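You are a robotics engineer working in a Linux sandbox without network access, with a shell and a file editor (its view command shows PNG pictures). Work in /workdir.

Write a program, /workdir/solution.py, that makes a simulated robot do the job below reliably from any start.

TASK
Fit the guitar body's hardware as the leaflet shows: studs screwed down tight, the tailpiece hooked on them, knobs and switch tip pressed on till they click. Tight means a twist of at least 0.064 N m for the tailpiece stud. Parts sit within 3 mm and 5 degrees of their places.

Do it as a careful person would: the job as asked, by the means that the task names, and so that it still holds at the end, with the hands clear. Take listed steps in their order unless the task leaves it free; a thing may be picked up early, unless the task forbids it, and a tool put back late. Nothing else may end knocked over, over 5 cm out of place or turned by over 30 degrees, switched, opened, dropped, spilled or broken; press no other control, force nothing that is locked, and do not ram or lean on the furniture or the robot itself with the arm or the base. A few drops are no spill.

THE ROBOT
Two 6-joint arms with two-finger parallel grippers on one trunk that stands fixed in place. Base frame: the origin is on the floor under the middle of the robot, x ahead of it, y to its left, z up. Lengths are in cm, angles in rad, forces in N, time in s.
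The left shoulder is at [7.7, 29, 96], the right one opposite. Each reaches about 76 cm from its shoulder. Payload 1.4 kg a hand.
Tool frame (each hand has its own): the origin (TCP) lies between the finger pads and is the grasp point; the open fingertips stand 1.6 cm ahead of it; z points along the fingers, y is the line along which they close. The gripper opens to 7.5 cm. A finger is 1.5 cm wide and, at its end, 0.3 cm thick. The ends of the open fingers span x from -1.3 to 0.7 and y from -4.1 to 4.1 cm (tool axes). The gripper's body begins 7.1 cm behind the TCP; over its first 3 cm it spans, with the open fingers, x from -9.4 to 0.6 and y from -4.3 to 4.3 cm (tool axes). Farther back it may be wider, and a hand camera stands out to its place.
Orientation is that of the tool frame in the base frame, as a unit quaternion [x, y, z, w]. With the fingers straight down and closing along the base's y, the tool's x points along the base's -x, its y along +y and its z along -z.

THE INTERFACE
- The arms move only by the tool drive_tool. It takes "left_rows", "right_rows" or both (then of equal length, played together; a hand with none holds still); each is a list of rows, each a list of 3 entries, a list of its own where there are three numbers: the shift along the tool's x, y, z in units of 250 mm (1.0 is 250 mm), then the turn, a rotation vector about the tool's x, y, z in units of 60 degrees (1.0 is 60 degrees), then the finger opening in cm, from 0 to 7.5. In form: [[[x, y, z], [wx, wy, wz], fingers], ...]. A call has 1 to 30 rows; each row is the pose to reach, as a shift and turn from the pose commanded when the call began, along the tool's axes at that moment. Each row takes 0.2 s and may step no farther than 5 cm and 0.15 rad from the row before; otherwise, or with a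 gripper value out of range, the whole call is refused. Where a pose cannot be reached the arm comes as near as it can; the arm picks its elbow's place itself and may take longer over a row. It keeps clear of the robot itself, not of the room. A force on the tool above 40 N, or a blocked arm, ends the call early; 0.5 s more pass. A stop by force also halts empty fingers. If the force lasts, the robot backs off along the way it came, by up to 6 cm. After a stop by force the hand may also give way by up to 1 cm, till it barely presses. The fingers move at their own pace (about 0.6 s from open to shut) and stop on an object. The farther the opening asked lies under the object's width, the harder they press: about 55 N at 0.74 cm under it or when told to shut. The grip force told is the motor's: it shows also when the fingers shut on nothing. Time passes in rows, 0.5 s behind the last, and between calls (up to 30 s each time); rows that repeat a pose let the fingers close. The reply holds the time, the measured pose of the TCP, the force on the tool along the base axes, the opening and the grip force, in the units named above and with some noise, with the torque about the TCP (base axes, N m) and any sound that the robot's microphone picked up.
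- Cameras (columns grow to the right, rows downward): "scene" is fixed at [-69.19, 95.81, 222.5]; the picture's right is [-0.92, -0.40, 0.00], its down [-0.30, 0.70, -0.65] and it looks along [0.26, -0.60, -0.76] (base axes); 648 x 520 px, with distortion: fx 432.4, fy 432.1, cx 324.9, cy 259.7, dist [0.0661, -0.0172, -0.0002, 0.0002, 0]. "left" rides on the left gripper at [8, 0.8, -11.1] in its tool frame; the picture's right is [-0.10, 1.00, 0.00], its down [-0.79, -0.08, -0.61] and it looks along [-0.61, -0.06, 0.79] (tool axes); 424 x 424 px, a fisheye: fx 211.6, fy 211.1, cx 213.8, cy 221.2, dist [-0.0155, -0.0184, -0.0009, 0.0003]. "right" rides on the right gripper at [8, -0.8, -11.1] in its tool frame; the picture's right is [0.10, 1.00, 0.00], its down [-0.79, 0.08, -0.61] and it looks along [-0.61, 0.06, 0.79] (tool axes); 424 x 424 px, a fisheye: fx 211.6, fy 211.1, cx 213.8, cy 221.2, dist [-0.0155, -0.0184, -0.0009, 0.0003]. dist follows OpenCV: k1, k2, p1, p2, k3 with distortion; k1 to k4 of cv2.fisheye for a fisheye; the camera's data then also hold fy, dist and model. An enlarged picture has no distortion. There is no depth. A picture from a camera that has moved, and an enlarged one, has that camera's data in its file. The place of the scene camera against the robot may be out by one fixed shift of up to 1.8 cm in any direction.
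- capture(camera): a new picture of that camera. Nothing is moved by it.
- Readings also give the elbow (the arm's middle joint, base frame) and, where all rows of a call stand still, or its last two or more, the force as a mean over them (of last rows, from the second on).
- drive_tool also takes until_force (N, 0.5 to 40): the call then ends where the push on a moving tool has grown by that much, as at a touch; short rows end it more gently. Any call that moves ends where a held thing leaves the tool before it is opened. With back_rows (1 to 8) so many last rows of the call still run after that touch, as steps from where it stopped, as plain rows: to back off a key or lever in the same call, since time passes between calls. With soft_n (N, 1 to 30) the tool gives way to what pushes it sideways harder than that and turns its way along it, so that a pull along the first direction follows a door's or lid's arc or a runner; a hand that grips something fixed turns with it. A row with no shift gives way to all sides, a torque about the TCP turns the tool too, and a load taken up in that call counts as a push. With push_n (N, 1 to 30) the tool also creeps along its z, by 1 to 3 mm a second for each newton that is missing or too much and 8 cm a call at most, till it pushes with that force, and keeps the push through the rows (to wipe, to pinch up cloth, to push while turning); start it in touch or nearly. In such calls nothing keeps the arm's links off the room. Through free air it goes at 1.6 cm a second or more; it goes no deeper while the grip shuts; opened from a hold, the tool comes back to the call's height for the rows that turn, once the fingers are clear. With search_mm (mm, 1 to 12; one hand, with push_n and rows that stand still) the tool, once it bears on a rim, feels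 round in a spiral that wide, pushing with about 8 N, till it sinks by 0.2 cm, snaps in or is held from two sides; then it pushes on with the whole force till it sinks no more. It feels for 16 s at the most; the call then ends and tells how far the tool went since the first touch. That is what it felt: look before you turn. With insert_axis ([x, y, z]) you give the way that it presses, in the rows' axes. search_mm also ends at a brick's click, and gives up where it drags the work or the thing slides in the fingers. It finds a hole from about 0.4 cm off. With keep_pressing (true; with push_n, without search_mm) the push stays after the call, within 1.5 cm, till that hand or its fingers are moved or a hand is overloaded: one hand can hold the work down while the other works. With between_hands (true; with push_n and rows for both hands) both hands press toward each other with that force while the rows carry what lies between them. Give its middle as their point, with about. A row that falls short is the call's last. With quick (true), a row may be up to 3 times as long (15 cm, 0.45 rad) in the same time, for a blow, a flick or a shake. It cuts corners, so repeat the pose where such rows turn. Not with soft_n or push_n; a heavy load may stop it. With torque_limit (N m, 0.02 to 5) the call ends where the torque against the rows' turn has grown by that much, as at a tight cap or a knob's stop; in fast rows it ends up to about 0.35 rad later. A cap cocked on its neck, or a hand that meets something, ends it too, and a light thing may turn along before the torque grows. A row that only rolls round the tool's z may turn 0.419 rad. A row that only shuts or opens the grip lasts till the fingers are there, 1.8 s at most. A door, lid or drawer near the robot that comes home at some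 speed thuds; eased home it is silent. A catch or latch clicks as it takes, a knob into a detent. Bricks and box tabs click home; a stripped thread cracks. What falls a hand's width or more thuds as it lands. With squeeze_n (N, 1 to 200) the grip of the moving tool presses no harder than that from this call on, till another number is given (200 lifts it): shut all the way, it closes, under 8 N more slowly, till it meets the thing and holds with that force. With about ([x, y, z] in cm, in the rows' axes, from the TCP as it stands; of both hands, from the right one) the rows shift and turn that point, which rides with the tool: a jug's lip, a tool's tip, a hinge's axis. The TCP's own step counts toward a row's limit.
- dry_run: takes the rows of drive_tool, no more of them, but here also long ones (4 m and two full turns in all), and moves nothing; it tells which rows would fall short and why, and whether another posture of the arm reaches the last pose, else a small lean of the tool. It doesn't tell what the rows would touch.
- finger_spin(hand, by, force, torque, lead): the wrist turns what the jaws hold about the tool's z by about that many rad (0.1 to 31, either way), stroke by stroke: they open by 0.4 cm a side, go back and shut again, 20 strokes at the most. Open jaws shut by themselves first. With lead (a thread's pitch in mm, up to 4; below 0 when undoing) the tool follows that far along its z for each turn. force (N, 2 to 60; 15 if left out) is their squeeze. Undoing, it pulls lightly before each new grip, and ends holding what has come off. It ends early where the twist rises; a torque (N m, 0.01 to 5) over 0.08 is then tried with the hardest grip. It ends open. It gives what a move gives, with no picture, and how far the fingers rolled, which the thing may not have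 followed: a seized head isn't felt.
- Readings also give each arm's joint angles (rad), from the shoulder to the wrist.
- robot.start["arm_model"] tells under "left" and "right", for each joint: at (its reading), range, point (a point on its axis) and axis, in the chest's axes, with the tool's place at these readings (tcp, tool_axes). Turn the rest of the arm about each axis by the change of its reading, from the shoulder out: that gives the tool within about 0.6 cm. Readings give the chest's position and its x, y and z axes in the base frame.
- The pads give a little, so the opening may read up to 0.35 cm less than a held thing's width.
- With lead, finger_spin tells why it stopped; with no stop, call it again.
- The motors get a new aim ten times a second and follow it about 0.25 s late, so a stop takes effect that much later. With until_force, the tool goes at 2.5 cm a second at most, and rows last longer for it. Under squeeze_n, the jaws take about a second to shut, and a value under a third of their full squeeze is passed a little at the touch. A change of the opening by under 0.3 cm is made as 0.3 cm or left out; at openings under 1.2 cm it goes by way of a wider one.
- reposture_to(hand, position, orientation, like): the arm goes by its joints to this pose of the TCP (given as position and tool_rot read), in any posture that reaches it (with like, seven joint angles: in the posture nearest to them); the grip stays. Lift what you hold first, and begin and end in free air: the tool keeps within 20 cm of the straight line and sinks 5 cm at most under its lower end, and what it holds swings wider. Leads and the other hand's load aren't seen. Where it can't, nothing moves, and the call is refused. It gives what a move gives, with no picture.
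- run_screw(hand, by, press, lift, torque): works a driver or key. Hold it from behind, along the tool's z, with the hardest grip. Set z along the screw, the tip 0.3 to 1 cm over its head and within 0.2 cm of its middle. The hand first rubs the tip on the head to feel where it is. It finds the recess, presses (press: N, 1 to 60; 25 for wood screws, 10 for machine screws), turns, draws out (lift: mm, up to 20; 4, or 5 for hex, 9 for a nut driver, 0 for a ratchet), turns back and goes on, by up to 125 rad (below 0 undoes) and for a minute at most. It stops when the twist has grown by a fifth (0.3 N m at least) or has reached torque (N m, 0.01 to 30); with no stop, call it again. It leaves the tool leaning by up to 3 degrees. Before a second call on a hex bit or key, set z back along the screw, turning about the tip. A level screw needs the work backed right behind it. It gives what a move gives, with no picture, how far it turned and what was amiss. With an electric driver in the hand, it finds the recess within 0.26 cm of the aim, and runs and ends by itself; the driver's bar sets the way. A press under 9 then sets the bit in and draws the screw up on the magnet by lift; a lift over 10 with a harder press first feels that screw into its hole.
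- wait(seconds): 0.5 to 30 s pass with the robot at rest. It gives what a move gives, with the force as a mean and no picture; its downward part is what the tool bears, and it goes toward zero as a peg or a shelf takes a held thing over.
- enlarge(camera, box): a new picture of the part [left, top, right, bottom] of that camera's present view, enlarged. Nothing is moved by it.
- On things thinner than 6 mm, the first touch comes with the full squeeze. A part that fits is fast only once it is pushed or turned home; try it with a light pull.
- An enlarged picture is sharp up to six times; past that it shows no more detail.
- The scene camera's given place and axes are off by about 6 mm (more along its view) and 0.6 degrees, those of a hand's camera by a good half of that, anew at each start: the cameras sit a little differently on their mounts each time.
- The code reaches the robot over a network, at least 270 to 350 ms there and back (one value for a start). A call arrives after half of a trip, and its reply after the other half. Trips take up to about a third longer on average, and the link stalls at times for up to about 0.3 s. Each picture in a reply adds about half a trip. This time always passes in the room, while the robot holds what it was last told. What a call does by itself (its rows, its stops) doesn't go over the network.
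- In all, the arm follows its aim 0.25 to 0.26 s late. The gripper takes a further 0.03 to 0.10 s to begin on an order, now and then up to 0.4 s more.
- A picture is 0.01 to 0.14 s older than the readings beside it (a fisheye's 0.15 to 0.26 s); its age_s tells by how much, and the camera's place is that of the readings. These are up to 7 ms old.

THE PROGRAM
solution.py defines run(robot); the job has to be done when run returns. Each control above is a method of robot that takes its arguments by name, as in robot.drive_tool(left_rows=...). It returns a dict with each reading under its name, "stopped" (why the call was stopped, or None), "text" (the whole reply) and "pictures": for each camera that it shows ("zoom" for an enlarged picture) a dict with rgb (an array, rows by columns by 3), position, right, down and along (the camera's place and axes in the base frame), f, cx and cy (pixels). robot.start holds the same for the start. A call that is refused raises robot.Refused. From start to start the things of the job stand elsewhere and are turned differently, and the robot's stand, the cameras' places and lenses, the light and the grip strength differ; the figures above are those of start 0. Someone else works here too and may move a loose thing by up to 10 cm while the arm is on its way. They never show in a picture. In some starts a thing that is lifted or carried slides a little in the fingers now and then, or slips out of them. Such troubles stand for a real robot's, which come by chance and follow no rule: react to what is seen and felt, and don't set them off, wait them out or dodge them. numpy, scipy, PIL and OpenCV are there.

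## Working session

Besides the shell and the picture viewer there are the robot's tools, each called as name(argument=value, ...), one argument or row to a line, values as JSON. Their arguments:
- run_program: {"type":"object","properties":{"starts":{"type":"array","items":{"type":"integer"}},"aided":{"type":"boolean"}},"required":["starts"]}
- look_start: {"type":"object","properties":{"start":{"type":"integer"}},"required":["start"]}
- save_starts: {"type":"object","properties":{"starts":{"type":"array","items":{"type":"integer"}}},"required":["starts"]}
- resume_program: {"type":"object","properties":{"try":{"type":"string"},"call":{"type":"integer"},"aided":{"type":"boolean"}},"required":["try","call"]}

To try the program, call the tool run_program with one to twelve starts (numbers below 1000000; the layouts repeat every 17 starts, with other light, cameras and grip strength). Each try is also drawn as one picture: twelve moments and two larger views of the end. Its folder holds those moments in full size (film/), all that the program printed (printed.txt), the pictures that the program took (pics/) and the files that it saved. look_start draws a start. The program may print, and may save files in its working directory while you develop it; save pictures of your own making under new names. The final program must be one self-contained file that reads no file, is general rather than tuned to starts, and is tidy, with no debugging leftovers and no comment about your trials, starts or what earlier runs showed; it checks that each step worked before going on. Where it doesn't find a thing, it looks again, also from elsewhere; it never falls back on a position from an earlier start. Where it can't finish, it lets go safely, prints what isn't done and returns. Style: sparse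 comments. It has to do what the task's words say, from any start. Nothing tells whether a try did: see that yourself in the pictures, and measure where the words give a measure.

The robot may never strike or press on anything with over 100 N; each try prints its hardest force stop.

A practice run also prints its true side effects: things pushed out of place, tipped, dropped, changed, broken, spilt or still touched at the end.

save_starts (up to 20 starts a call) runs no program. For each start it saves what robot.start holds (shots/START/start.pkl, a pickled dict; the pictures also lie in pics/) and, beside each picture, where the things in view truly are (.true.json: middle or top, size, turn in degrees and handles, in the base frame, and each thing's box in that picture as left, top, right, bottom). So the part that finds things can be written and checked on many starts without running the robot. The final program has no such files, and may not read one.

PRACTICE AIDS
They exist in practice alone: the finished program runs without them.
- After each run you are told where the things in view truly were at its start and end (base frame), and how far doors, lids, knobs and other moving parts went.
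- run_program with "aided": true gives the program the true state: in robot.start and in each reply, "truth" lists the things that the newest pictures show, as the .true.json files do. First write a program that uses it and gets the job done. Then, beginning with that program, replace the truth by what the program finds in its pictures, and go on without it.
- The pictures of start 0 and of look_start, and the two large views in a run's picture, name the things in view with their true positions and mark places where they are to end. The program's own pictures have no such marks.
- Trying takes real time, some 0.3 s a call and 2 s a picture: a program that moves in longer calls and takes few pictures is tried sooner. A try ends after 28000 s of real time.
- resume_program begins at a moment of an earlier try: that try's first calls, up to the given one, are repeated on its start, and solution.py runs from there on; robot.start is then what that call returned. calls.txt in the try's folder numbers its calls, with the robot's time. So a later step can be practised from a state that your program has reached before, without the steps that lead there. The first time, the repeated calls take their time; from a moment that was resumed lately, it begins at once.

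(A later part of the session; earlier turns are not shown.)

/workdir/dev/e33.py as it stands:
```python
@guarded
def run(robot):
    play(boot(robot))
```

```bash
cd /workdir; cat src/e_chain.py src/f_arm.py; sed -n 95,170p src/d_shot.py
```

```text
# ---------------------------------------------------------------- kinematics

JOINTS = [0, 1, 3, 4, 5, 6]
STIFFNESS = np.array([120, 120, 120, 10, 10, 10])    # N m / rad


def lever(r):
    """Carries a shift and turn over to a point that lies r farther on."""
    M = np.eye(6)
    M[:3, 3:] = np.cross(np.eye(3), r).T
    return M


def frame(columns, p=(0, 0, 0)):
    return pose(p, Rotation.from_matrix(np.array(columns, float).T).as_matrix())


class Chain:
    """An arm as the robot itself reckons it."""

    MASSES = np.array([1.47, 0.98, 0.47, 0.4, 0.7])

    def __init__(self, model, chest):
        self.zero, self.range = np.array(model['at'])[JOINTS], np.array(model['range'])[JOINTS]
        self.points, self.axes = np.array(model['point'])[JOINTS] + chest, unit(model['axis'])[JOINTS]
        self.home = frame(model['tool_axes'], np.array(model['tcp']) + chest)

    def forward(self, q):
        """The tool's pose, its Jacobian and the torques of gravity."""
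        R, t, axes, points = np.eye(3), np.zeros(3), np.zeros((6, 3)), np.zeros((6, 3))
        for i in range(6):
            axes[i], points[i] = R @ self.axes[i], R @ self.points[i] + t
            R = R @ rot(self.axes[i] * (q[i] - self.zero[i]))
            t = points[i] - R @ self.points[i]
        T = pose(t, R) @ self.home
        centres = np.vstack([(points[1:-1] + points[2:]) / 2, points[5] + T[:3, :3] @ [1, 0, 3]])
        moments = np.cumsum((self.MASSES[:, None] * centres)[::-1], 0)[::-1]
        moments -= np.cumsum(self.MASSES[::-1])[::-1, None] * points[1:]
        gravity = np.r_[0, 0.0981 * (axes[1:, 1] * moments[:, 0] - axes[1:, 0] * moments[:, 1])]
        return T, np.vstack([np.cross(axes, T[:3, 3] - points).T, axes.T]), gravity

    def tool(self, q):
        T = np.eye(4)
        for i in range(6):
            R = turn(self.axes[i], np.degrees(q[..., i] - self.zero[i]))
            T = T @ pose(self.points[i] - R @ self.points[i], R)
        return T @ self.home

    def off_robot(self, P):
        """How far points are from the robot's own shelf and the foot of this arm."""
        shelf = norm(np.maximum(abs(P - [0, 0, 82]) - [15.3, 40.6, 2.5], 0), axis=-1)
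        foot = np.hypot(norm(P[..., :2] - self.points[0, :2], axis=-1), np.maximum(abs(P[..., 2] - 90) - 8, 0)) - 4
        return np.minimum(shelf, foot)

    def apart(self, q, points):
        return self.off_robot(placed(self.tool(q), points)).min(-1)

    def bearing(self, q, load):
        """About the aim that makes the tool bear down with a load."""
        rise = self.tool(q[..., None, :] + 0.01 * np.eye(6))[..., 2, 3] - self.tool(q)[..., None, 2, 3]
        return q - 1.25 * load * rise / STIFFNESS

    def postures(self, T):
        """Elbow-up joint angles for many poses at once; one out of reach gets a straight elbow."""
        x, z = T[..., :3, 0], T[..., :3, 2]
        wrist = T[..., :3, 3] - 4.4 * x - 16.63 * z - np.r_[self.points[0, :2], self.points[1, 2]]
        out, hand = unit(wrist * [1, 1, 0]), self.axes[0, 2]
        side = np.cross(Z, out)
        pitch = np.arctan2((z * out).sum(-1), z[..., 2]) % (2 * np.pi)
        r, h = (wrist * out).sum(-1) - 2 - 7.4 * np.sin(pitch), wrist[..., 2] - 7.4 * np.cos(pitch)
        bend = np.arccos(np.clip((r * r + h * h - 26.4 ** 2 - 25.22 ** 2) / (2 * 26.4 * 25.22), -1, 1))
        shoulder = np.arctan2(r, h) - np.arctan2(25.22 * np.sin(bend), 26.4 + 25.22 * np.cos(bend))
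        elbow, ahead = bend + 0.24, out * np.cos(pitch)[..., None] - Z * np.sin(pitch)[..., None]
        return np.stack([hand * np.arctan2(out[..., 1], out[..., 0]), shoulder, elbow, pitch - shoulder - elbow,
                         np.arccos(np.clip(hand * (z * side).sum(-1), -1, 1)),
                         -hand * np.arctan2((T[..., :3, 1] * ahead).sum(-1), (x * ahead).sum(-1))], -1)

    def room(self, q):
        """How far the joints are from their limits and the elbow from being straight."""
        elbow = np.interp(q[..., 2], [0.2, 0.5, 0.72, 1.2], [-0.1, 0, 0.06, 0.3])
        return np.minimum(np.minimum(q - self.range[:, 0], self.range[:, 1] - q).min(-1), elbow)


class Calibration:
    """Learns from sightings of the body where the tool truly is at given joint readings.

    Unknown are the arm's base, its joints' offsets, their sag and backlash, and the tool's seat.
    """

    MEAN = np.r_[np.zeros(18), -0.002, -0.001, -0.0003, -0.0008, -0.001, -0.0008, np.zeros(6)]
    SPREAD = np.r_[3, 3, 0.8, 0.015, 0.015, 0.04, [0.04] * 6, 1e-6, 0.002, 0.004, 0.015, 0.02, 1e-6,
                   [0.001] * 6, [0.15] * 3, [0.008] * 3]
    NOISE = np.diag(np.r_[[0.05] * 3, [0.002] * 3] ** 2)

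    def __init__(self, chain, base):
        self.chain = chain
        self.restart(base)

    def restart(self, base):
        self.base, self.x, self.cov, self.sightings = base, self.MEAN.copy(), np.diag(self.SPREAD ** 2), []
        self.bias, self.bias_at = np.zeros(6), np.zeros(6)

    @property
    def shoulder(self):
        return apply(self.stand, self.chain.points[1])

    @property
    def stand(self):
        return moved(self.base, self.x[:6], apply(self.base, self.chain.points[1]))

    def model(self, q, way):
        x, gravity, base = self.x, self.chain.forward(q)[2], self.stand
        T, J, _ = self.chain.forward(q + x[6:12] + x[12:18] * gravity + x[18:24] * way)
        T = base @ T @ pose(x[24:27], rot(x[27:]))
        J = np.kron(np.eye(2), base[:3, :3]) @ J
        arm = lever(T[:3, 3] - apply(base, self.chain.points[1]))
        return T, J, np.hstack([arm, J, J * gravity, J * way, np.kron(np.eye(2), T[:3, :3])])

    def predict(self, q, way):
        """The model, with what it missed at the latest sighting if that was near."""
        T, J, _ = self.model(q, way)
        return moved(T, self.bias * np.exp(-(norm(q - self.bias_at) / 0.6) ** 2)), J

    def doubt(self, q, way):
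        H = self.model(q, way)[2]
        return H @ self.cov @ H.T + 4 * self.NOISE

    def learn(self, q, way, T, info):
        weight = np.linalg.solve(np.eye(6) + info @ self.NOISE, info)
        self.sightings = [s for s in self.sightings if norm(s[0] - q) > 0.08][-50:] + [(q, way, T, weight)]
        for _ in range(3 if len(self.sightings) < 6 else 1):
            A, b = np.diag(self.SPREAD ** -2), (self.MEAN - self.x) / self.SPREAD ** 2
            for at, moving, seen, W in self.sightings:
                guess, _, H = self.model(at, moving)
                r = gap(guess, seen)
                trust = 1 / (1 + r @ W @ r / 30) if len(self.sightings) > 5 else 1
                A, b = A + trust * H.T @ W @ H, b + trust * H.T @ W @ r
            self.cov = inv(A)
            self.x = self.x + self.cov @ b
        self.bias, self.bias_at = self.NOISE @ weight @ gap(self.model(q, way)[0], T), q

    def solve(self, T, q, way=0):
        for _ in range(25):
            guess, J = self.predict(q, way)
            step = np.linalg.lstsq(J, gap(guess, T), rcond=None)[0]
            q = q + step / max(1, abs(step).max() / 0.5)
            if abs(step).max() < 2e-5:
                return q
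        return None

    def postures(self, T):
        return self.chain.postures(inv(self.stand) @ T) - self.x[6:12] - self.x[12:18] * [0, 10, 5, 1, 0, 0]

    def posture(self, T):
        q = self.solve(T, self.postures(T))
        if q is None or self.chain.room(q) < 0.02:
            raise Trouble('a pose is out of reach')
        return q


# ---------------------------------------------------------------- arms

SLACK = np.array([6, 25, 14, 13, 13, 13]) / 1000     # half of each joint's dead band
SAG = np.array([0, -4, -1, -1, 0, 0]) / 1000         # its middle
SUBSETS = [np.flatnonzero([k >> j & 1 for j in range(6)]) for k in range(1, 64)]


class Fingers:
    """The outline of the fingertips in the tool frame."""

    def __init__(self, width):
        self.half = width / 2

    def edges(self, eye):
        outer = np.vstack([stroke([0.62, 0.31, 1.3], [0.58, 0.72, -0.9], Y, 0.15),
                           stroke([0.59, 0.07, 1.57], [0.59, 0.25, 1.57], Z, 0.04)])
        inner = np.vstack([stroke([0.45, 0.014, 1.6], [-0.55, 0.014, 1.6], -Y, 0.2),
                           stroke([-1.1, 0.02, 1.15], [-3.4, 0.07, -1.9], -Y, 0.4)])
        return np.vstack([shifted(np.vstack([outer, inner]) if self.half - side * eye[1] > 0.5 else outer,
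                                  [0, self.half]) * [1, side, 1] for side in (-1, 1)])

    def points(self):
        """Points all over the hand, its camera and the wrist."""
        z = np.array([1.7, 1.3, 0.9, 0.45, 0, -0.6, -1.2, -2, -2.8, -3.6, -4.4, -5.2, -6])
        back, thick = np.interp(z, [-7.1, -1.2, 1.7], [-9.4, -3, -0.75]), np.interp(z, [-6, -1.2, 1.7], [1.6, 0.8, 0.3])
        finger = np.vstack([np.c_[x + 0 * z, self.half + y * thick, z] for x in (back, 0.65) for y in (0, 1)]
                           + [np.c_[x * back, self.half + thick, z][::2] for x in (0, 0.5)])
        body = [loop(rounded(10, width, 0) - [4.4, 0], z, step)[:, 0] for z, width, step in
                ((-7.1, 9, 1.2), (-10, 11, 1.5), (-14, 9, 4), (-19, 8, 4), (-26, 8, 4))]
        camera = [(x, y, z) for x, z in ((4, -10.5), (7, -10), (8.5, -10.8), (9.8, -11.8), (10.5, -14))
                  for y in np.linspace(-2.5, 2.5, 5)]
        return np.vstack([finger, finger * [1, -1, 1], camera] + body)

    def hulls(self):
        levels = [(1.62, -0.8, 0.3), (-1.15, -3.0, 0.8), (-7.2, -9.4, 4.0)]
        rings = [np.array([(x, self.half + y, z) for x in (0.66, back) for y in (0, thick)])
                 for z, back, thick in levels]
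        fingers = [np.vstack(rings[k:k + 2]) * [1, side, 1] for k in (0, 1) for side in (-1, 1)]
        return fingers + [np.array([(x, y, z) for x in (1.2, -9.4) for y in (-7, 7) for z in (-6.6, -16)])]


class Arm:
    def __init__(self, robot, side, base):
        self.robot, self.side, self.grip, self.held, self.heard = robot, side, 7.5, None, ''
        self.chain = Chain(robot.start['arm_model'][side], robot.start['chest position'])
        self.cal = Calibration(self.chain, base)
        self.q, self.way = np.array(robot.start[side + '_joint angles'])[JOINTS], np.zeros(6)
        self.read(robot.start)
        self.aim, self.edges, self.adrift = self.q.copy(), SAG + np.outer([-1, 1], SLACK), False
        self.lens = robot.start['pictures'][side]
        self.mount = inv(self.chain.tool(self.q)) @ frame([self.lens[k] for k in ('right', 'down', 'along')],
                                                         self.lens['position'])

    def call(self, control, **arguments):
        try:
            return getattr(self.robot, control)(**arguments)
        except self.robot.Refused as refusal:
            raise Trouble('the robot refused a call (%s)' % refusal) from refusal

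    def read(self, reply):
        q = np.array(reply[self.side + '_joint angles'])[JOINTS]
        T, J, _ = self.chain.forward(q)
        q += J[:3].T @ np.linalg.solve(J[:3] @ J[:3].T + 800 * np.eye(3), reply[self.side + '_position'] - T[:3, 3])
        self.q = q
        self.width, self.twist = reply[self.side + '_gripper_width'], reply[self.side + '_torque'][2]
        self.heard += str(reply.get('heard') or '')
        return reply

    @property
    def tool(self):
        return self.cal.predict(self.q, self.way)[0]

    @property
    def camera(self):
        return self.tool @ self.mount

    def send(self, aims, **options):
        """Commands a list of joint angles, in as many rows and calls as they need."""
        steps = [self.aim]
        for aim in aims:
            d = gap(self.chain.tool(steps[-1]), self.chain.tool(aim))
            count = max(norm(d[:3]) / 4.5, norm(d[3:]) / (0.42 if options.get('quick') else 0.135))
            steps += list(np.linspace(steps[-1], aim, int(count) + 2)[1:])
        for first in range(1, len(steps), 30):
            origin = inv(self.chain.tool(self.aim))
            shifts = [origin @ self.chain.tool(aim) for aim in steps[first:first + 30]]
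            rows = [[list(D[:3, 3] / 25), list(log(D[:3, :3]) * 3 / np.pi), self.grip] for D in shifts]
            reply = self.read(self.call('drive_tool', **{self.side + '_rows': rows}, **options))
            self.aim, short = steps[first:first + 30][-1], re.search(r'out of reach.*?row (\d+)', reply['text'])
            if reply['stopped']:
                self.aim, self.adrift = self.q.copy(), True
                break
            if short:
                self.aim, self.adrift = steps[first + int(short[1]) - 1], True
                raise Trouble('the %s arm fell short' % self.side)
        return reply

    def anchor(self):
        """Commands the aim outright, since after a stop the commanded pose is known only roughly."""
        aim = self.q + np.clip(self.aim - self.q, *self.edges)
        T = self.chain.tool(aim)
        with suppress(Trouble):
            self.read(self.call('reposture_to', hand=self.side, position=list(T[:3, 3]),
                                orientation=list(Rotation.from_matrix(T[:3, :3]).as_quat()),
                                like=list(np.insert(aim, 2, 0))))
            self.aim, self.adrift = aim, False

    def follow(self, path, hold=2, free=True, **options):
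        """Moves freely along joint angles, each joint led by its dead band, and eases off at the end."""
        start, last, way, aims = self.q, self.q, np.zeros(6), []
        for q in path:
            moving = abs(q - last) > 0.001
            turned = np.where(moving, np.sign(q - last), way)
            lead = np.where(turned > 0, self.edges[1], np.where(turned < 0, self.edges[0], self.aim - self.q))
            if (turned != way).any():
                aims.append(last + lead - turned * 0.3 * SLACK)
            way, last = turned, np.where(moving, q, last)
            aims.append(last + lead)
        self.way = np.where(way, way, self.way)
        reply = self.send(aims + aims[-1:] * hold + [aims[-1] - 0.5 * way * SLACK], **options)
        short = last - self.q
        if not free:
            return reply
        if reply['stopped'] or abs(short).max() > 0.06:
            self.send([self.q + np.clip(self.aim - self.q, *self.edges)])
            self.adrift = True
            raise Trouble('the %s arm was held up (%s)' % (self.side, reply['stopped']))
        stuck = abs(self.q - start) < 0.0008
        change = np.where(stuck, way * 0.002 + short * 0.4, short * 0.4)
        self.edges += np.array([way < 0, way > 0]) * np.clip(change, -0.005, 0.005)
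        self.edges = np.clip(self.edges, SAG + np.outer([-2, 0.1], SLACK), SAG + np.outer([-0.1, 2], SLACK))
        return reply

    def reach(self, T, near, way):
        q = self.cal.solve(T, near, way)
        if q is None or self.chain.room(q) < 0:
            raise Trouble('a pose is out of reach')
        return q

    def path(self, T, step=2.5):
        """Joint angles along a straight line."""
        here = self.tool
        d, path = gap(here, T), [self.q]
        for share in np.linspace(0, 1, int(max(norm(d[:3]), 28 * norm(d[3:])) / step) + 2)[1:]:
            q = self.reach(moved(here, share * d), path[-1], self.way)
            way = np.where(abs(q - self.q) > 0.004, np.sign(q - self.q), self.way)
            path.append(self.reach(moved(here, share * d), q, way))
        return path[1:]

    def line(self, T, step=2.5, **options):
        return self.follow(self.path(T, step), **options)

    def settle(self, T, within, point=(0, 0, 0), tries=12):
        """Nudges the joints that help most, until a point of the tool is in place.

        within holds the errors allowed: along x, y, z in cm, and about them in degrees.
        """
        within = np.r_[within[:3], np.radians(within[3:])]
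        for _ in range(tries):
            here, J = self.cal.predict(self.q, self.way)
            scale = lever(here[:3, :3] @ point) / within[:, None]
            error, J = scale @ gap(here, T), scale @ J
            if norm(error) < 1:
                return True
            best = np.inf
            for joints in SUBSETS:
                A = J[:, joints]
                step = np.linalg.solve(A.T @ A + 100 * np.eye(len(joints)), A.T @ error)
                cost = norm(error - A @ step) ** 2 + norm(A * 0.0015) ** 2
                if cost < best and abs(step).min() > 0.0005:
                    best, change = cost, np.bincount(joints, step, 6)
            if best == np.inf:
                return True
            lash = -self.cal.x[18:24] * (np.sign(change) - self.way) * (change != 0)
            self.follow([self.q + np.sign(change) * np.maximum(abs(change + lash), 0.0011)], hold=1)
        return False

    def push(self, T, force, point):
        """Bears with a force on what holds a point of the tool near the pose T."""
        q = self.path(T)[-1]
        here, J = self.cal.predict(q, self.way)
        bend = (lever(here[:3, :3] @ point) @ J)[:3].T @ force / 100 / STIFFNESS
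        aim = q + SAG + bend + np.clip(3 * bend, -SLACK, SLACK)
        return self.send(list(np.linspace(self.aim, aim, 4)[1:]) + [aim] * 2)

    def relax(self):
        self.send(list(np.linspace(self.aim, self.q + SAG, 4)[1:]) + [self.q + SAG])

    def feel(self, T, within, point, tries=3):
        """Settles where something may be in the way, which must not be taken for the joints' friction."""
        edges = self.edges.copy()
        try:
            return self.settle(T, within, point, tries)
        finally:
            self.edges = edges

    def jaws(self, width, **options):
        self.grip = width
        return self.send([self.aim] * 3, **options)

    def picture(self, at=None, span=3.0, fingers=True):
        """The whole view, or the part of it that is span cm wide about a point."""
        if at is None:
            picture = self.call('capture', camera=self.side)['pictures'][self.side]
        else:
            whole = Shot(self.lens, self.camera)
            half = np.clip(whole.scale(at) * span / 2, 12, 130)
            u = np.clip(whole.project(at), half, whole.size - half)
            box = [int(round(v)) for v in np.r_[u - half, u + half]]
            picture = self.call('enlarge', camera=self.side, box=box)['pictures']['zoom']
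        shot = Shot(picture, self.camera)
        for hull in Fingers(self.width).hulls() if fingers else ():
            shot.block(apply(self.tool, hull), 3)
        return shot


    offset = np.arange(-np.ceil(reach) - 1.5, np.ceil(reach) + 1.6, 0.5)
    line = u[:, None] + n[:, None] * offset[:, None]
    image = shot.rgb if channel is None else channel
    profile = sum(sample(image, line + k * along[:, None]) for k in (-1.2, 0, 1.2)) / 3
    rise = profile[:, 2:] - profile[:, :-2]
    if channel is None:
        strength = 100 * norm(rise, axis=2) / (40 + profile[:, 1:-1].mean(2))
    else:
        strength = -rise
    a, b, c, offset = strength[:, :-2], strength[:, 1:-1], strength[:, 2:], offset[2:-2]
    clear = sample(shot.seen, line[:, 2:-2]) > 0.99
    peak = (b >= a) & (b > c) & (b > 3.5) & clear
    score = peak * np.sqrt(np.clip(b, 0, 25)) * np.exp(-0.5 * (offset / (0.7 * reach)) ** 2)
    i, k = np.arange(len(u)), score.argmax(1)
    a, b, c = a[i, k], b[i, k], c[i, k]
    shift = offset[k] + np.clip(0.25 * (a - c) / np.minimum(a - 2 * b + c, -1e-6), -0.25, 0.25)
    return u + n * shift[:, None], n, (score[i, k] > 0) * np.minimum(b / 10, 1)


class Fit:
    """Moves a shape's pose T until its edges lie on those of the pictures.

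    The prior is a covariance (or six deviations) of the shift and of the turn about the pivot.
    """

    def __init__(self, shape, T, shots, prior, reaches, pivot=None, channel=None, mean=None):
        pivot = T[:3, 3] if pivot is None else pivot
        prior = np.asarray(prior, float)
        stiff = inv(np.diag(prior ** 2) if prior.ndim == 1 else prior)
        channels = [channel(shot) if channel else None for shot in shots]
        mean = T if mean is None else mean
        x, self.T = np.r_[apply(T @ inv(mean), pivot) - pivot, gap(mean, T)[3:]], T
        for reach in reaches:
            found = []
            for shot, image in zip(shots, channels):
                local = shape.edges(apply(inv(self.T), shot.eye))
                samples = carried(self.T, local)
                keep = shot.shows(samples[:, 0])
                if keep.sum() > 2:
                    px = np.clip(reach * np.median(shot.scale(samples[keep, 0])), 1.5, 45)
                    found.append((shot, local[keep, 0], max(px / 3, 0.6), *match(samples[keep], shot, px, image)))
            for _ in range(4):
                self.info, pull, self.hits = np.zeros((6, 6)), np.zeros(6), [np.zeros((0, 4))]
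                for shot, local, sigma, u, n, weight in found:
                    P = apply(self.T, local)
                    here = shot.project(P)
                    r = ((here - u) * n).sum(1)
                    G = ((shot.project(P + 0.01 * np.eye(3)[:, None]) - here) * n).sum(2).T * 100
                    J = np.c_[G, np.cross(P - pivot - x[:3], G)]
                    w = weight / (1 + (r / (1.5 * sigma)) ** 2) ** 2
                    self.hits.append(np.c_[w, P])
                    self.info += J.T * w @ J / sigma ** 2
                    pull += J.T @ (w * r) / sigma ** 2
                x = x - np.linalg.solve(self.info + stiff, pull + stiff @ x)
                self.T = moved(mean, x, pivot)
        self.x, self.hits = x, np.vstack(self.hits)
        self.support = self.hits[:, 0].sum() / max(len(self.hits), 12)

    def all_round(self, shot):
        """Like the support, but low unless edges were found on every side."""
        if len(self.hits) < 12:
            return 0
        u = shot.project(self.hits[:, 1:])
        u = np.linalg.svd(u - u.mean(0), full_matrices=False)[0]
        sector = np.round(np.arctan2(*u.T) * 4 / np.pi).astype(int) % 8
        shares = (np.bincount(sector, self.hits[:, 0], 8) + 0.2) / (np.bincount(sector, minlength=8) + 1)
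        return np.exp(np.log(shares + 0.02).mean())
```

```bash
cd /workdir/runs/074_start103; sed -n 1,5p calls.txt; awk 'NR>1330' calls.txt | grep -n -E "capture|enlarge" | awk '{printf "%s | ", $0}' | cut -c1-6000; echo; ls pics | grep png | sort -n | tail -80 | tr '\n' ' '; cat /workdir/dev/hz.py /workdir/dev/e32.py /workdir/dev/e33.py | wc; ls /workdir/dev
```

```text
1 4.4 s drive_tool
2 5.8 s drive_tool
3 9.7 s drive_tool
4 9.9 s capture
5 12.4 s drive_tool
19:1349 2288.7 s capture | 20:1350 2289.2 s enlarge | 23:1353 2292.9 s capture | 24:1354 2293.4 s enlarge | 26:1356 2301.2 s capture | 27:1357 2301.6 s enlarge | 34:1364 2320.3 s capture | 35:1365 2320.8 s enlarge | 39:1369 2334.9 s capture | 40:1370 2335.3 s enlarge | 49:1379 2349.8 s enlarge | 51:1381 2356.7 s capture | 52:1382 2357.2 s enlarge | 54:1384 2359.5 s capture | 55:1385 2359.9 s enlarge | 71:1401 2385.1 s capture | 72:1402 2385.6 s enlarge | 77:1407 2392.9 s capture | 78:1408 2393.4 s enlarge | 97:1427 2423.3 s capture | 98:1428 2423.8 s enlarge | 104:1434 2432.8 s capture | 105:1435 2433.2 s enlarge | 127:1457 2468.1 s capture | 128:1458 2468.6 s enlarge | 131:1461 2472.8 s capture | 132:1462 2473.2 s enlarge | 145:1475 2493.5 s capture | 146:1476 2494.0 s enlarge | 149:1479 2498.3 s capture | 150:1480 2498.8 s enlarge | 162:1492 2517.5 s capture | 163:1493 2518.0 s enlarge | 166:1496 2522.1 s capture | 167:1497 2522.6 s enlarge | 186:1516 2552.9 s capture | 187:1517 2553.4 s enlarge | 193:1523 2562.4 s capture | 194:1524 2562.9 s enlarge | 210:1540 2588.0 s capture | 211:1541 2588.5 s enlarge | 214:1544 2592.2 s capture | 215:1545 2592.7 s enlarge | 217:1547 2599.1 s capture | 218:1548 2599.6 s enlarge | 225:1555 2617.5 s capture | 226:1556 2617.9 s enlarge | 230:1560 2632.0 s capture | 231:1561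 2632.4 s enlarge | 241:1571 2648.9 s enlarge | 243:1573 2655.4 s capture | 244:1574 2655.9 s enlarge | 247:1577 2659.8 s capture | 248:1578 2660.3 s enlarge | 261:1591 2680.6 s capture | 262:1592 2681.1 s enlarge | 269:1599 2691.7 s capture | 270:1600 2692.1 s enlarge | 285:1615 2715.7 s capture | 286:1616 2716.2 s enlarge | 291:1621 2723.7 s capture | 292:1622 2724.1 s enlarge | 305:1635 2744.4 s capture | 306:1636 2744.9 s enlarge | 310:1640 2750.7 s capture | 311:1641 2751.1 s enlarge | 326:1656 2774.6 s capture | 327:1657 2775.0 s enlarge | 334:1664 2786.2 s capture | 335:1665 2786.7 s enlarge | 338:1668 2799.4 s capture | 339:1669 2799.9 s enlarge | 342:1672 2806.7 s capture | 343:1673 2807.2 s enlarge | 345:1675 2811.6 s capture | 346:1676 2812.1 s enlarge | 349:1679 2816.8 s capture | 350:1680 2817.2 s enlarge | 352:1682 2820.7 s capture | 353:1683 2821.1 s enlarge | 356:1686 2827.0 s capture | 357:1687 2827.5 s enlarge | 371:1701 2850.9 s capture | 372:1702 2851.3 s enlarge | 375:1705 2856.9 s capture | 376:1706 2857.4 s enlarge | 388:1718 2877.6 s capture | 389:1719 2878.0 s enlarge | 392:1722 2887.2 s capture | 393:1723 2887.6 s enlarge | 395:1725 2892.6 s capture | 396:1726 2893.0 s enlarge | 399:1729 2897.5 s capture | 400:1730 2898.0 s enlarge | 402:1732 2901.9 s capture | 403:1733 2902.4 s enlarge | 406:1736 2908.9 s capture | 407:1737 2909.4 s enlarge | 420:1750 2931.2 s capture | 421:1751 2931.7 s enlarge | 424:1754 2938.6 s capture | 425:1755 2939.0 s enlarge | 427:1757 2943.9 s capture | 428:1758 2944.4 s enlarge | 432:1762 2959.0 s capture | 433:1763 2959.5 s enlarge | 436:1766 2972.3 s capture | 437:1767 2972.8 s enlarge | 439:1769 2978.4 s capture | 440:1770 2978.8 s enlarge | 443:1773 2984.0 s capture | 444:1774 2984.4 s enlarge | 456:1786 3004.6 s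 capture | 457:1787 3005.1 s enlarge | 460:1790 3010.6 s capture | 461:1791 3011.1 s enlarge | 474:1804 3033.1 s capture | 475:1805 3033.6 s enlarge | 478:1808 3038.9 s capture | 479:1809 3039.3 s enlarge | 

1614_zoom.png 1617_right.png 1618_zoom.png 1620_right.png 1621_zoom.png 1628_right.png 1629_zoom.png 1633_right.png 1634_zoom.png 1644_zoom.png 1646_right.png 1647_zoom.png 1650_right.png 1651_zoom.png 1664_right.png 1665_zoom.png 1672_right.png 1673_zoom.png 1689_right.png 1690_zoom.png 1695_right.png 1696_zoom.png 1709_right.png 1710_zoom.png 1714_right.png 1715_zoom.png 1730_right.png 1731_zoom.png 1738_right.png 1739_zoom.png 1742_left.png 1743_zoom.png 1746_left.png 1747_zoom.png 1749_left.png 1750_zoom.png 1753_left.png 1754_zoom.png 1756_left.png 1757_zoom.png 1760_left.png 1761_zoom.png 1776_left.png 1777_zoom.png 1780_left.png 1781_zoom.png 1793_left.png 1794_zoom.png 1797_left.png 1798_zoom.png 1800_left.png 1801_zoom.png 1804_left.png 1805_zoom.png 1807_left.png 1808_zoom.png 1811_left.png 1812_zoom.png 1825_left.png 1826_zoom.png 1829_left.png 1830_zoom.png 1832_left.png 1833_zoom.png 1837_right.png 1838_zoom.png 1841_left.png 1842_zoom.png 1844_left.png 1845_zoom.png 1849_left.png 1850_zoom.png 1862_left.png 1863_zoom.png 1866_left.png 1867_zoom.png 1880_left.png 1881_zoom.png 1884_left.png 1885_zoom.png     130     809    8120
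S.py
a2.py
a3.py
ba.py
ba2.pkl
ba2.py
ba3.pkl
ba3.py
ba4.py
ba4_15.pkl
ba4_2.pkl
ba5.py
build.py
cut.py
db.pkl
db.py
det.pkl
det.py
e1.py
e10.py
e11.py
e12.py
e13.py
e14.py
e15.py
e16.py
e17.py
e18.py
e19.py
e2.py
e20.py
e21.py
e22.py
e3.py
e30.py
e31.py
e32.py
e33.py
e34.py
e4.py
e5.py
e6.py
e7.py
e8.py
e9.py
ed.py
final_v1.py
fing.py
fr.npy
gp.py
gq.py
gr.py
gs.py
gw.py
head.pkl
hz.py
hz_old.py
ke.py
ke2.py
kin.py
lg.py
lib0.py
lib1.py
lint.py
m.png
m1.png
m2.png
mkdb.py
mkol.py
mont.py
mt.py
ol.py
outline.npy
p41.py
p42.py
p43.py
p44.py
pf.py
pl.py
plot.py
q1.py
q10.py
q11.py
q12.py
q13.py
q14.py
q15.py
q16.py
q17.py
q2.py
q3.py
q4.py
q5.py
q6.py
q7.py
q8.py
q9.py
rows.pkl
rp.py
sc.pkl
sc.py
side.py
src_0320
st.py
t1.py
t2.py
t3.py
t4.py
t5.py
t50.py
t51.py
t52.py
t53.py
t54.py
t55.py
t6.py
t60.py
t61.py
t62.py
t63.py
t64.py
t65.py
t66.py
t67.py
t68.py
t69.py
t7.py
t70.py
t71.py
tf.py
v.sh
vf.py
views.pkl
vis0.py
zm.py
```

```bash
cd /workdir/runs/074_start103/pics; cat /workdir/dev/hz.py /workdir/dev/e32.py /workdir/dev/e33.py; cat /workdir/dev/mont.py; python3 - <<'E'
import cv2, numpy as np, glob
fs=sorted(glob.glob('*_zoom.png'), key=lambda f:int(f.split('_')[0]))
fs=[f for f in fs if int(f.split('_')[0])>1680]
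print(len(fs))
ims=[]
for f in fs:
    im=cv2.resize(cv2.imread(f),(256,256),interpolation=cv2.INTER_AREA)
    cv2.putText(im,f.split('_')[0],(3,15),0,0.5,(0,255,255),1)
    ims.append(im)
while len(ims)%6: ims.append(ims[0]*0)
cv2.imwrite('/tmp/m.png',np.vstack([np.hstack(ims[i:i+6]) for i in range(0,len(ims),6)]))
E
```

```text
# ---- dev harness
import pickle, io, time, os, sys, traceback
np.set_printoptions(precision=3, suppress=True, linewidth=170)
LOG = []
class Tap:
    def __init__(s, robot, n=0):
        s.robot, s.start, s.Refused, s.n = robot, robot.start, robot.Refused, n
        s.truth = {}; s.t = 0
    def __getattr__(s, name):
        def call(**kw):
            r = getattr(s.robot, name)(**kw); s.n += 1; LOG.append((name, kw, r)); s.t = r.get('t', s.t); s.r = r
            if 'truth' in r: s.truth = r['truth']
            extra = [l for l in r['text'].split('\n') if l and not l.startswith(('stops so far', 'left_', 'right_', 'chest', 't:', 'left joints', 'right joints'))]
            if extra and name not in ('capture', 'enlarge'): print('   #%d' % s.n, ' | '.join(extra)[:300])
            return r
        return call
class Pk(pickle.Pickler):
    def persistent_id(s, o):
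        if isinstance(o, Tap): return 'robot'
        if isinstance(o, type) and globals().get(o.__name__) is o and o.__module__ == Tap.__module__: return 'c' + o.__name__
        for k, v in SHARED.items():
            if o is v: return 'g' + k
SHARED = {k: v for k, v in globals().items() if isinstance(v, (Solid, Part))}
def dump(o, f):
    with open(f, 'wb') as h: Pk(h).dump(o)
def load(f, robot=None):
    class Un(pickle.Unpickler):
        def persistent_load(s, k): return robot if k == 'robot' else globals()[k[1:]]
    return Un(open(f, 'rb')).load()
def checkpoint(b, name):
    dump((b.robot.n, b), name + '.ck'); print('checkpoint', name, 'call', b.robot.n, 't', b.robot.t)
def restore(robot, f):
    tap = Tap(robot); tap.n, b = load('/workdir/runs/' + f + '.ck', tap); b.body = Body(); return b
def draw(shot, items, sc=2, col=(255, 0, 255)):
    im = cv2.resize(shot.rgb[:, :, ::-1].astype(np.uint8), None, fx=sc, fy=sc, interpolation=cv2.INTER_CUBIC)
    m = cv2.resize(shot.seen, None, fx=sc, fy=sc) < .5; im[m] = im[m] * .8 + [40, 0, 0]
    for shape, T in items:
        P = apply(T, shape.edges(apply(inv(T), shot.eye))[:, 0])
        for u in shot.project(P):
            if np.abs(u).max() < 3000: cv2.circle(im, tuple(np.round(((u + .5) * sc - .5) * 16).astype(int)), 10, col, -1, cv2.LINE_AA, 4)
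    return im
def mont(ims, cols, out='/workdir/dev/m.png', labels=None):
    ims = [i.copy() for i in ims]
    for k, i in enumerate(ims): cv2.putText(i, str(labels[k] if labels else k), (3, 14), 0, .45, (0, 255, 255), 1)
    h = max(i.shape[0] for i in ims); w = max(i.shape[1] for i in ims)
    ims = [np.pad(i, ((0, h - i.shape[0]), (0, w - i.shape[1]), (0, 0))) for i in ims]
    while len(ims) % cols: ims.append(np.zeros_like(ims[0]))
    cv2.imwrite(out, np.vstack([np.hstack(ims[i:i + cols]) for i in range(0, len(ims), cols)]))
IMS = []
def show(label, shot, items=(), sc=1): IMS.append((label, draw(shot, items, sc)))
def deg(d): return np.r_[d[:3], np.degrees(d[3:])]
def guarded(f):
    def run(robot):
        out=sys.stdout; sys.stdout=open('log.txt','w',buffering=1)
        try: f(robot)
        except Exception: traceback.print_exc(file=sys.stdout)
        sys.stdout=out; L=open('log.txt').read().split('\n')
        print('\n'.join(l[:110] for l in L if l.startswith(('Trying','HOPE','undone','Trace')) or 'Error' in l or ('#' in l[:5] and 'heard: snap' not in l and 'left the' not in l))[-900:])
        for k in range(0, len(IMS), 20): mont([i[1] for i in IMS[k:k + 20]], 5 if len(IMS) > 12 else 4, 'show%d.png' % (k // 20), [i[0] for i in IMS[k:k + 20]])
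        dump((robot.start, LOG), 'log.pkl'); dump(VIEWS, 'views.pkl')
    return run
def truth(b, name):
    return [t for t in b.robot.truth if t['name'].endswith(name) and 'centre' in t]

VIEWS = []
NOTES = {}
def note(kind, *a):
    if kind in NOTES: NOTES[kind](*a)
def _sight(arm, fit, shots):
    print('      sight %s %.2f n=%d' % (arm.side[0], fit.support, len(fit.hits)), np.round(deg(fit.x), 2))
def _fingers(arm, fit, shots): print('      fingers %s %.2f' % (arm.side[0], fit.support), np.round(deg(fit.x), 2))
NOTES.update(sight=_sight, fingers=_fingers)
def body_at(tr):
    B = np.array([t['centre'] for t in tr if t['name'] == 'guitar body'][0]); B[2] = 78.4
    B[:2] = np.round((B[:2] - [4.5, 3]) / 5) * 5 + [4.5, 3]; B[1] += .05
    return B
def near_truth(b,th):
    if not hasattr(b,'B') and any(t['name']=='guitar body' for t in b.robot.truth): b.B=body_at(b.robot.truth)
    ts=[t for t in b.robot.truth if 'centre' in t and t['name'].endswith(th.part.name)]
    if not ts or not hasattr(b,'B'): return ''
    t=min(ts,key=lambda t:norm(np.array(t['centre'])-b.B-th.centre)); return 'true-est %s y%d t%d'%(np.round(np.array(t['centre'])-b.B-th.centre,2),t['yaw'],t['tilt'])
def desc(H): return 'y%d t%d r%d'%(heading(np.cross(H[:3,1],Z)),np.degrees(np.arctan2(H[2,0],-H[2,2])),np.degrees(np.arcsin(H[2,1])))
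def pz(th): return '%s ax h%d t%.1f'%(np.round(th.centre,2),heading(th.T[:3,2 if th.part.round else 0]),angle(th.T[:3,2],Z))
def _lead(b,close,point,part,score,T):
    if score>.3: print('  lead',part.name,'%.2f'%score,np.round(part.centre(T),1))
def _locate(b,th,close,score,T):
    t=Thing(th.part,T); print('  locate',th.part.name,'%.2f'%score,pz(t),near_truth(b,t),'#%d'%b.robot.n); show('loc %.2f'%score,close,[(th.part.shape,T)])
def _hover(b,th,close,fit,shown):
    print('  hover %.2f shown %.2f'%(fit.all_round(close),shown),np.round(deg(fit.x),2)); show('hover',close,[(th.part.shape,fit.T)])
def _regard(b,th,shot,fit,score):
    A=th.arm; d=gap(th.G,inv(A.tool)@fit.T); print('  regard %.2f w%.2f'%(score,A.width),np.round(deg(d),2),near_truth(b,Thing(th.part,fit.T)),'#%d'%b.robot.n); show('reg %.2f'%score,shot,[(th.part.shape,fit.T),(b.body,np.eye(4))])
def _sight(arm,fit,shots):
    if fit.support<.5 or norm(fit.x[:3])>.25: print('      sight %s %.2f n=%d' % (arm.side[0], fit.support, len(fit.hits)), np.round(deg(fit.x), 2))
NOTES.update(lead=_lead,locate=_locate,hover=_hover,regard=_regard,sight=_sight,
  down=lambda b,A,H: print('  down',np.round(deg(gap(H,A.tool)),2)),
  pick=lambda s,cost,arm,K,o,r: cost<np.inf and print('  pick %s %.1f %s o%.1f %s'%(arm.side[0],cost,desc(s.thing.T@K),o,'s'*int(r))))
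def boot(robot):
    b=Fitter(Tap(robot)); tr=robot.start.get('truth',[])
    if any(t['name']=='guitar body' for t in tr): b.B=body_at(tr)
    return b
def _feed(b,th,goal,z): print('   feed %.2f'%z,np.round(deg(gap(th.part.nearest(goal,th.T),th.T)),2),'z %.2f'%th.T[2,3],np.round(b.robot.r[th.arm.side+'_force']),'#%d'%b.robot.n)
def _inspect(b,th,goal,close,fit):
    print('  inspect %.2f'%fit.all_round(close),np.round(deg(gap(goal,fit.T)),2),near_truth(b,Thing(th.part,fit.T)),'#%d t%d'%(b.robot.n,b.robot.t)); show('insp',close,[(th.part.shape,fit.T),(b.body,np.eye(4))])
NOTES.update(feed=_feed,inspect=_inspect,stroke=lambda b,A,o: o and print('%.0f/%.2f'%((A.q[5]-A.aim[5])*1000,A.twist),end=' '),
  press=lambda b,A,H,f: print('   press',f,np.round(gap(H,A.tool)[:3],2),np.round(b.robot.r[A.side+'_force']),A.heard))
NOTES['straighten']=lambda off,th: print('   straighten',np.round(off,2),'z %.2f'%th.T[2,3])
def play(b,first=0,only=None):
    try:
        if first==0 and not b.things:
            b.survey(); print('survey',[(t.part.name,round(float(t.score),2)) for t in b.things]); checkpoint(b,'s0')
        for k,s in list(enumerate(b.seats))[first:]:
            if only and k not in only: continue
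            print('== seat',k,s.part.name,'real %d'%(time.time()-T0)); b.fill(s); checkpoint(b,'s%d'%(k+1))
        if not only:
            print('== review'); b.review()
            for s in b.seats: b.fill(s)
    except Hopeless as e: print('HOPELESS',e)
    b.leave(); print('undone',[s.part.name for k,s in enumerate(b.seats) if not s.done and (not only or k in only)],'real %d'%(time.time()-T0))
T0=time.time()
_fill=Fitter.recover
def _recover(b,th):
    b.troubles=getattr(b,'troubles',0)+1
    if b.troubles>LIMIT or time.time()-T0>2100: raise Hopeless('too many troubles')
    _fill(b,th)
Fitter.recover=_recover; LIMIT=7
NOTES['lay']=lambda b,th: print('  lay',pz(th),desc(th.arm.tool))
Thing.clicked=False
@guarded
def run(robot):
    play(boot(robot))
import pickle,numpy as np,cv2
ims=[]
for s in range(20):
    if s<17:
        d=pickle.load(open(f'shots/{s}/start.pkl','rb'))
        im=d['pictures']['left']['rgb'][40:320,:,::-1].copy()
        cv2.putText(im,str(s),(5,25),0,0.8,(0,255,255),2)
    else: im=np.zeros_like(ims[0])
    ims.append(im)
cv2.imwrite('dev/m.png',np.vstack([np.hstack(ims[i*4:i*4+4]) for i in range(5)]))
31
```

View /tmp/m.png

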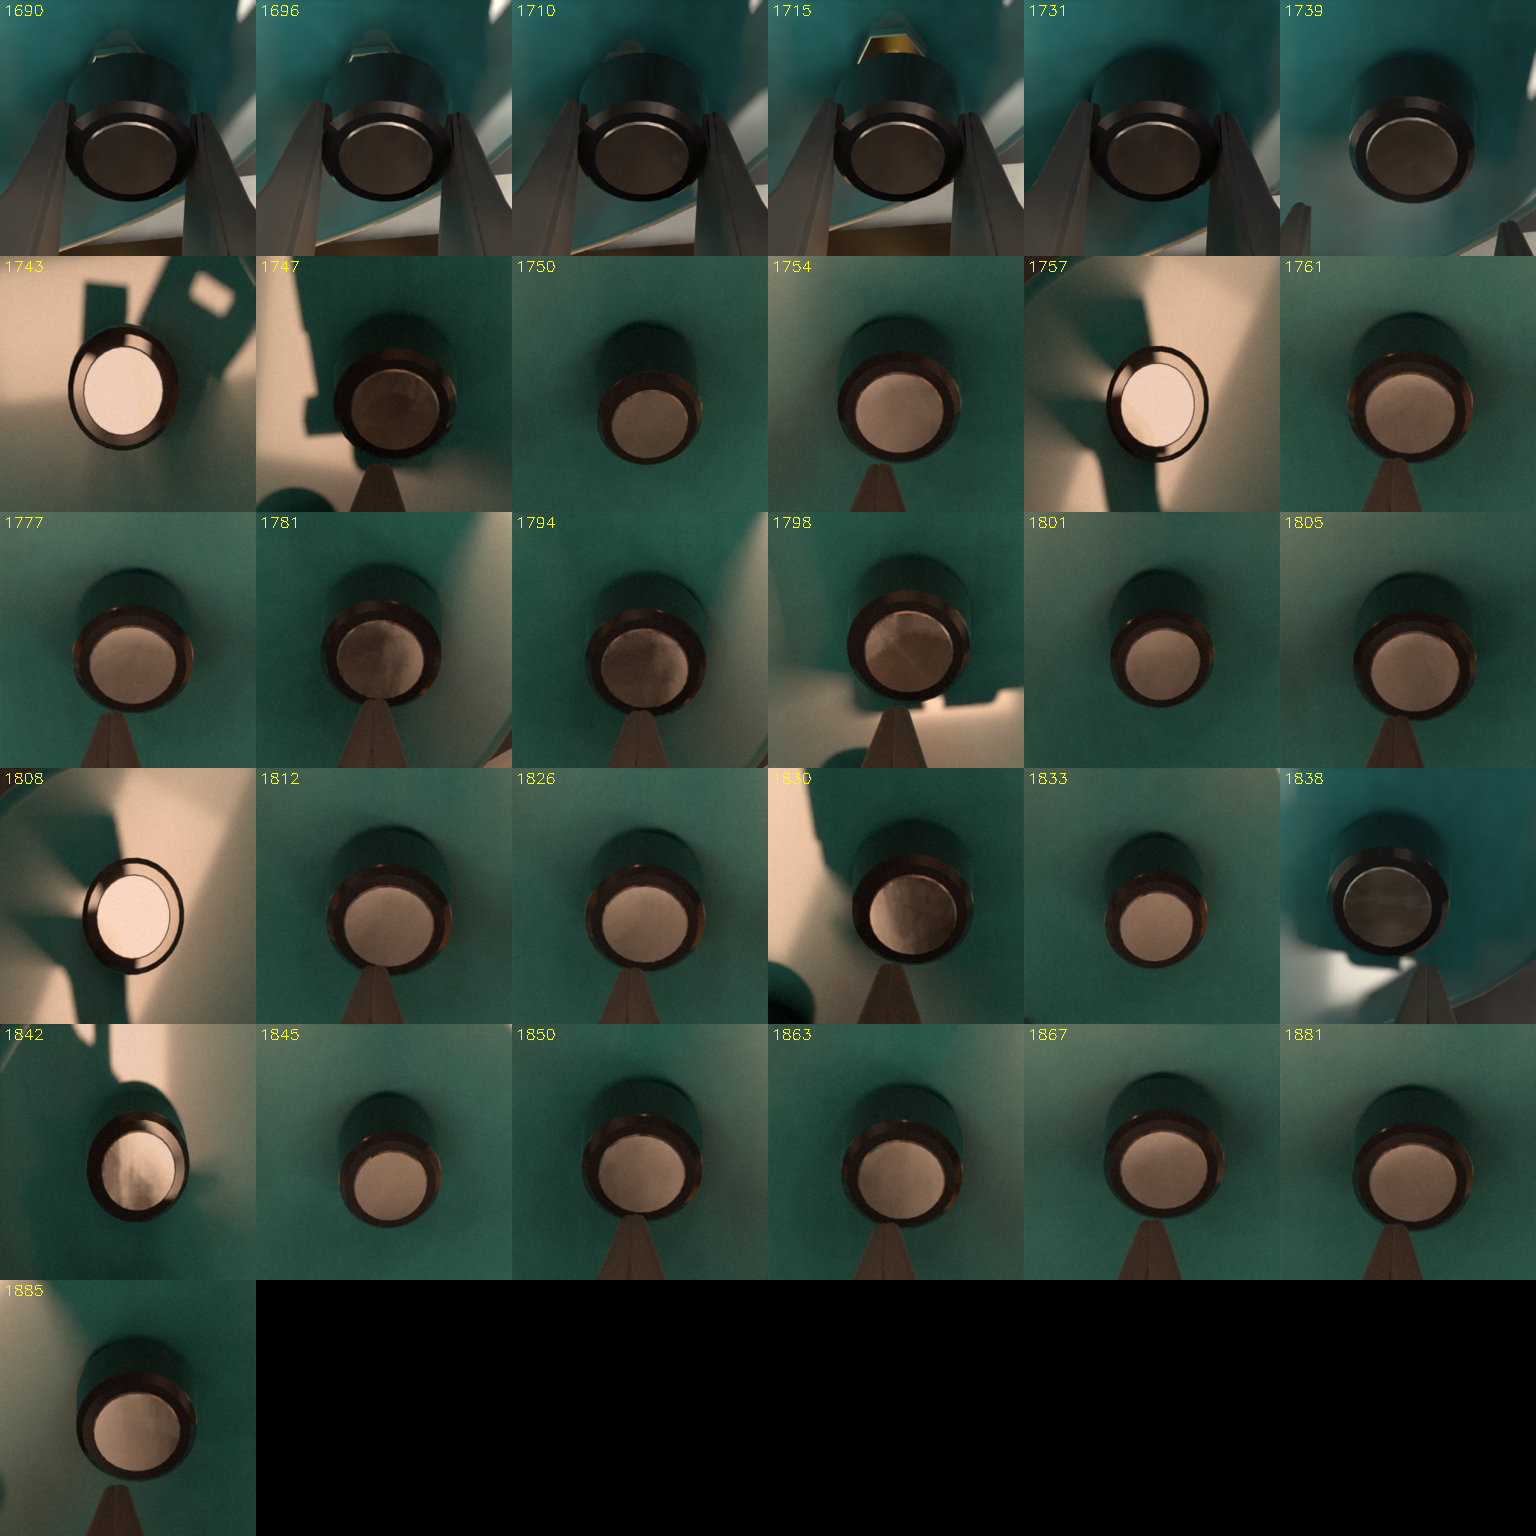

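```bash
cd /workdir/runs/074_start103/pics; cat 1754_zoom.json; echo; cat 1753_left.json; echo; cat /workdir/dev/S.py; cat /workdir/dev/build.py; python3 - <<'E'
import cv2, numpy as np, glob
fs=[f for f in sorted(glob.glob('*.png'), key=lambda f:int(f.split('_')[0])) if 'zoom' not in f]
fs=[f for f in fs if int(f.split('_')[0])>1735][:12]
ims=[]
for f in fs:
    im=cv2.imread(f)
    cv2.putText(im,f.split('.')[0],(3,15),0,0.5,(0,255,255),1)
    ims.append(im)
while len(ims)%4: ims.append(ims[0]*0)
cv2.imwrite('/tmp/m.png',np.vstack([np.hstack(ims[i:i+4]) for i in range(0,len(ims),4)]))
E
```

```text
{"position": [18.07, 15.29, 95.74], "right": [0.6104, 0.792, -0.0127], "down": [0.6109, -0.4606, 0.6438], "along": [0.504, -0.4008, -0.765], "f": 1527.2, "cx": 221.5, "cy": 548.6, "age_s": 0.215}
{"position": [18.06, 15.29, 95.74], "right": [0.6104, 0.7919, -0.0127], "down": [0.611, -0.4606, 0.6438], "along": [0.504, -0.4008, -0.7651], "f": 211.6, "cx": 213.8, "cy": 221.2, "fy": 211.1, "dist": [-0.0155, -0.0184, -0.0009, 0.0003], "model": "fisheye", "age_s": 0.211}
import build
exec(compile(build.text(['/workdir/dev/hz.py']),'sol','exec'))
import sys,glob,re,numpy as np
def text(extra=()):
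    s=''.join(open(f).read() for f in sorted(glob.glob('/workdir/src/[a-z]_*.py')))
    if '#OUTLINE#' in s:
        O=np.load('/workdir/dev/outline.npy')
        s=s.replace('#OUTLINE#','\n'.join('    '+' '.join('(%.2f, %.2f),'%tuple(p) for p in O[i:i+6]) for i in range(0,len(O),6)))
    return s+''.join(open(f).read() for f in extra)
if __name__=='__main__':
    s=text(sys.argv[1:])
    if len(sys.argv)==1: s=re.sub(r'(?m)^ *note\(.*\n','',s)
    open('/workdir/solution.py','w').write(s)
```

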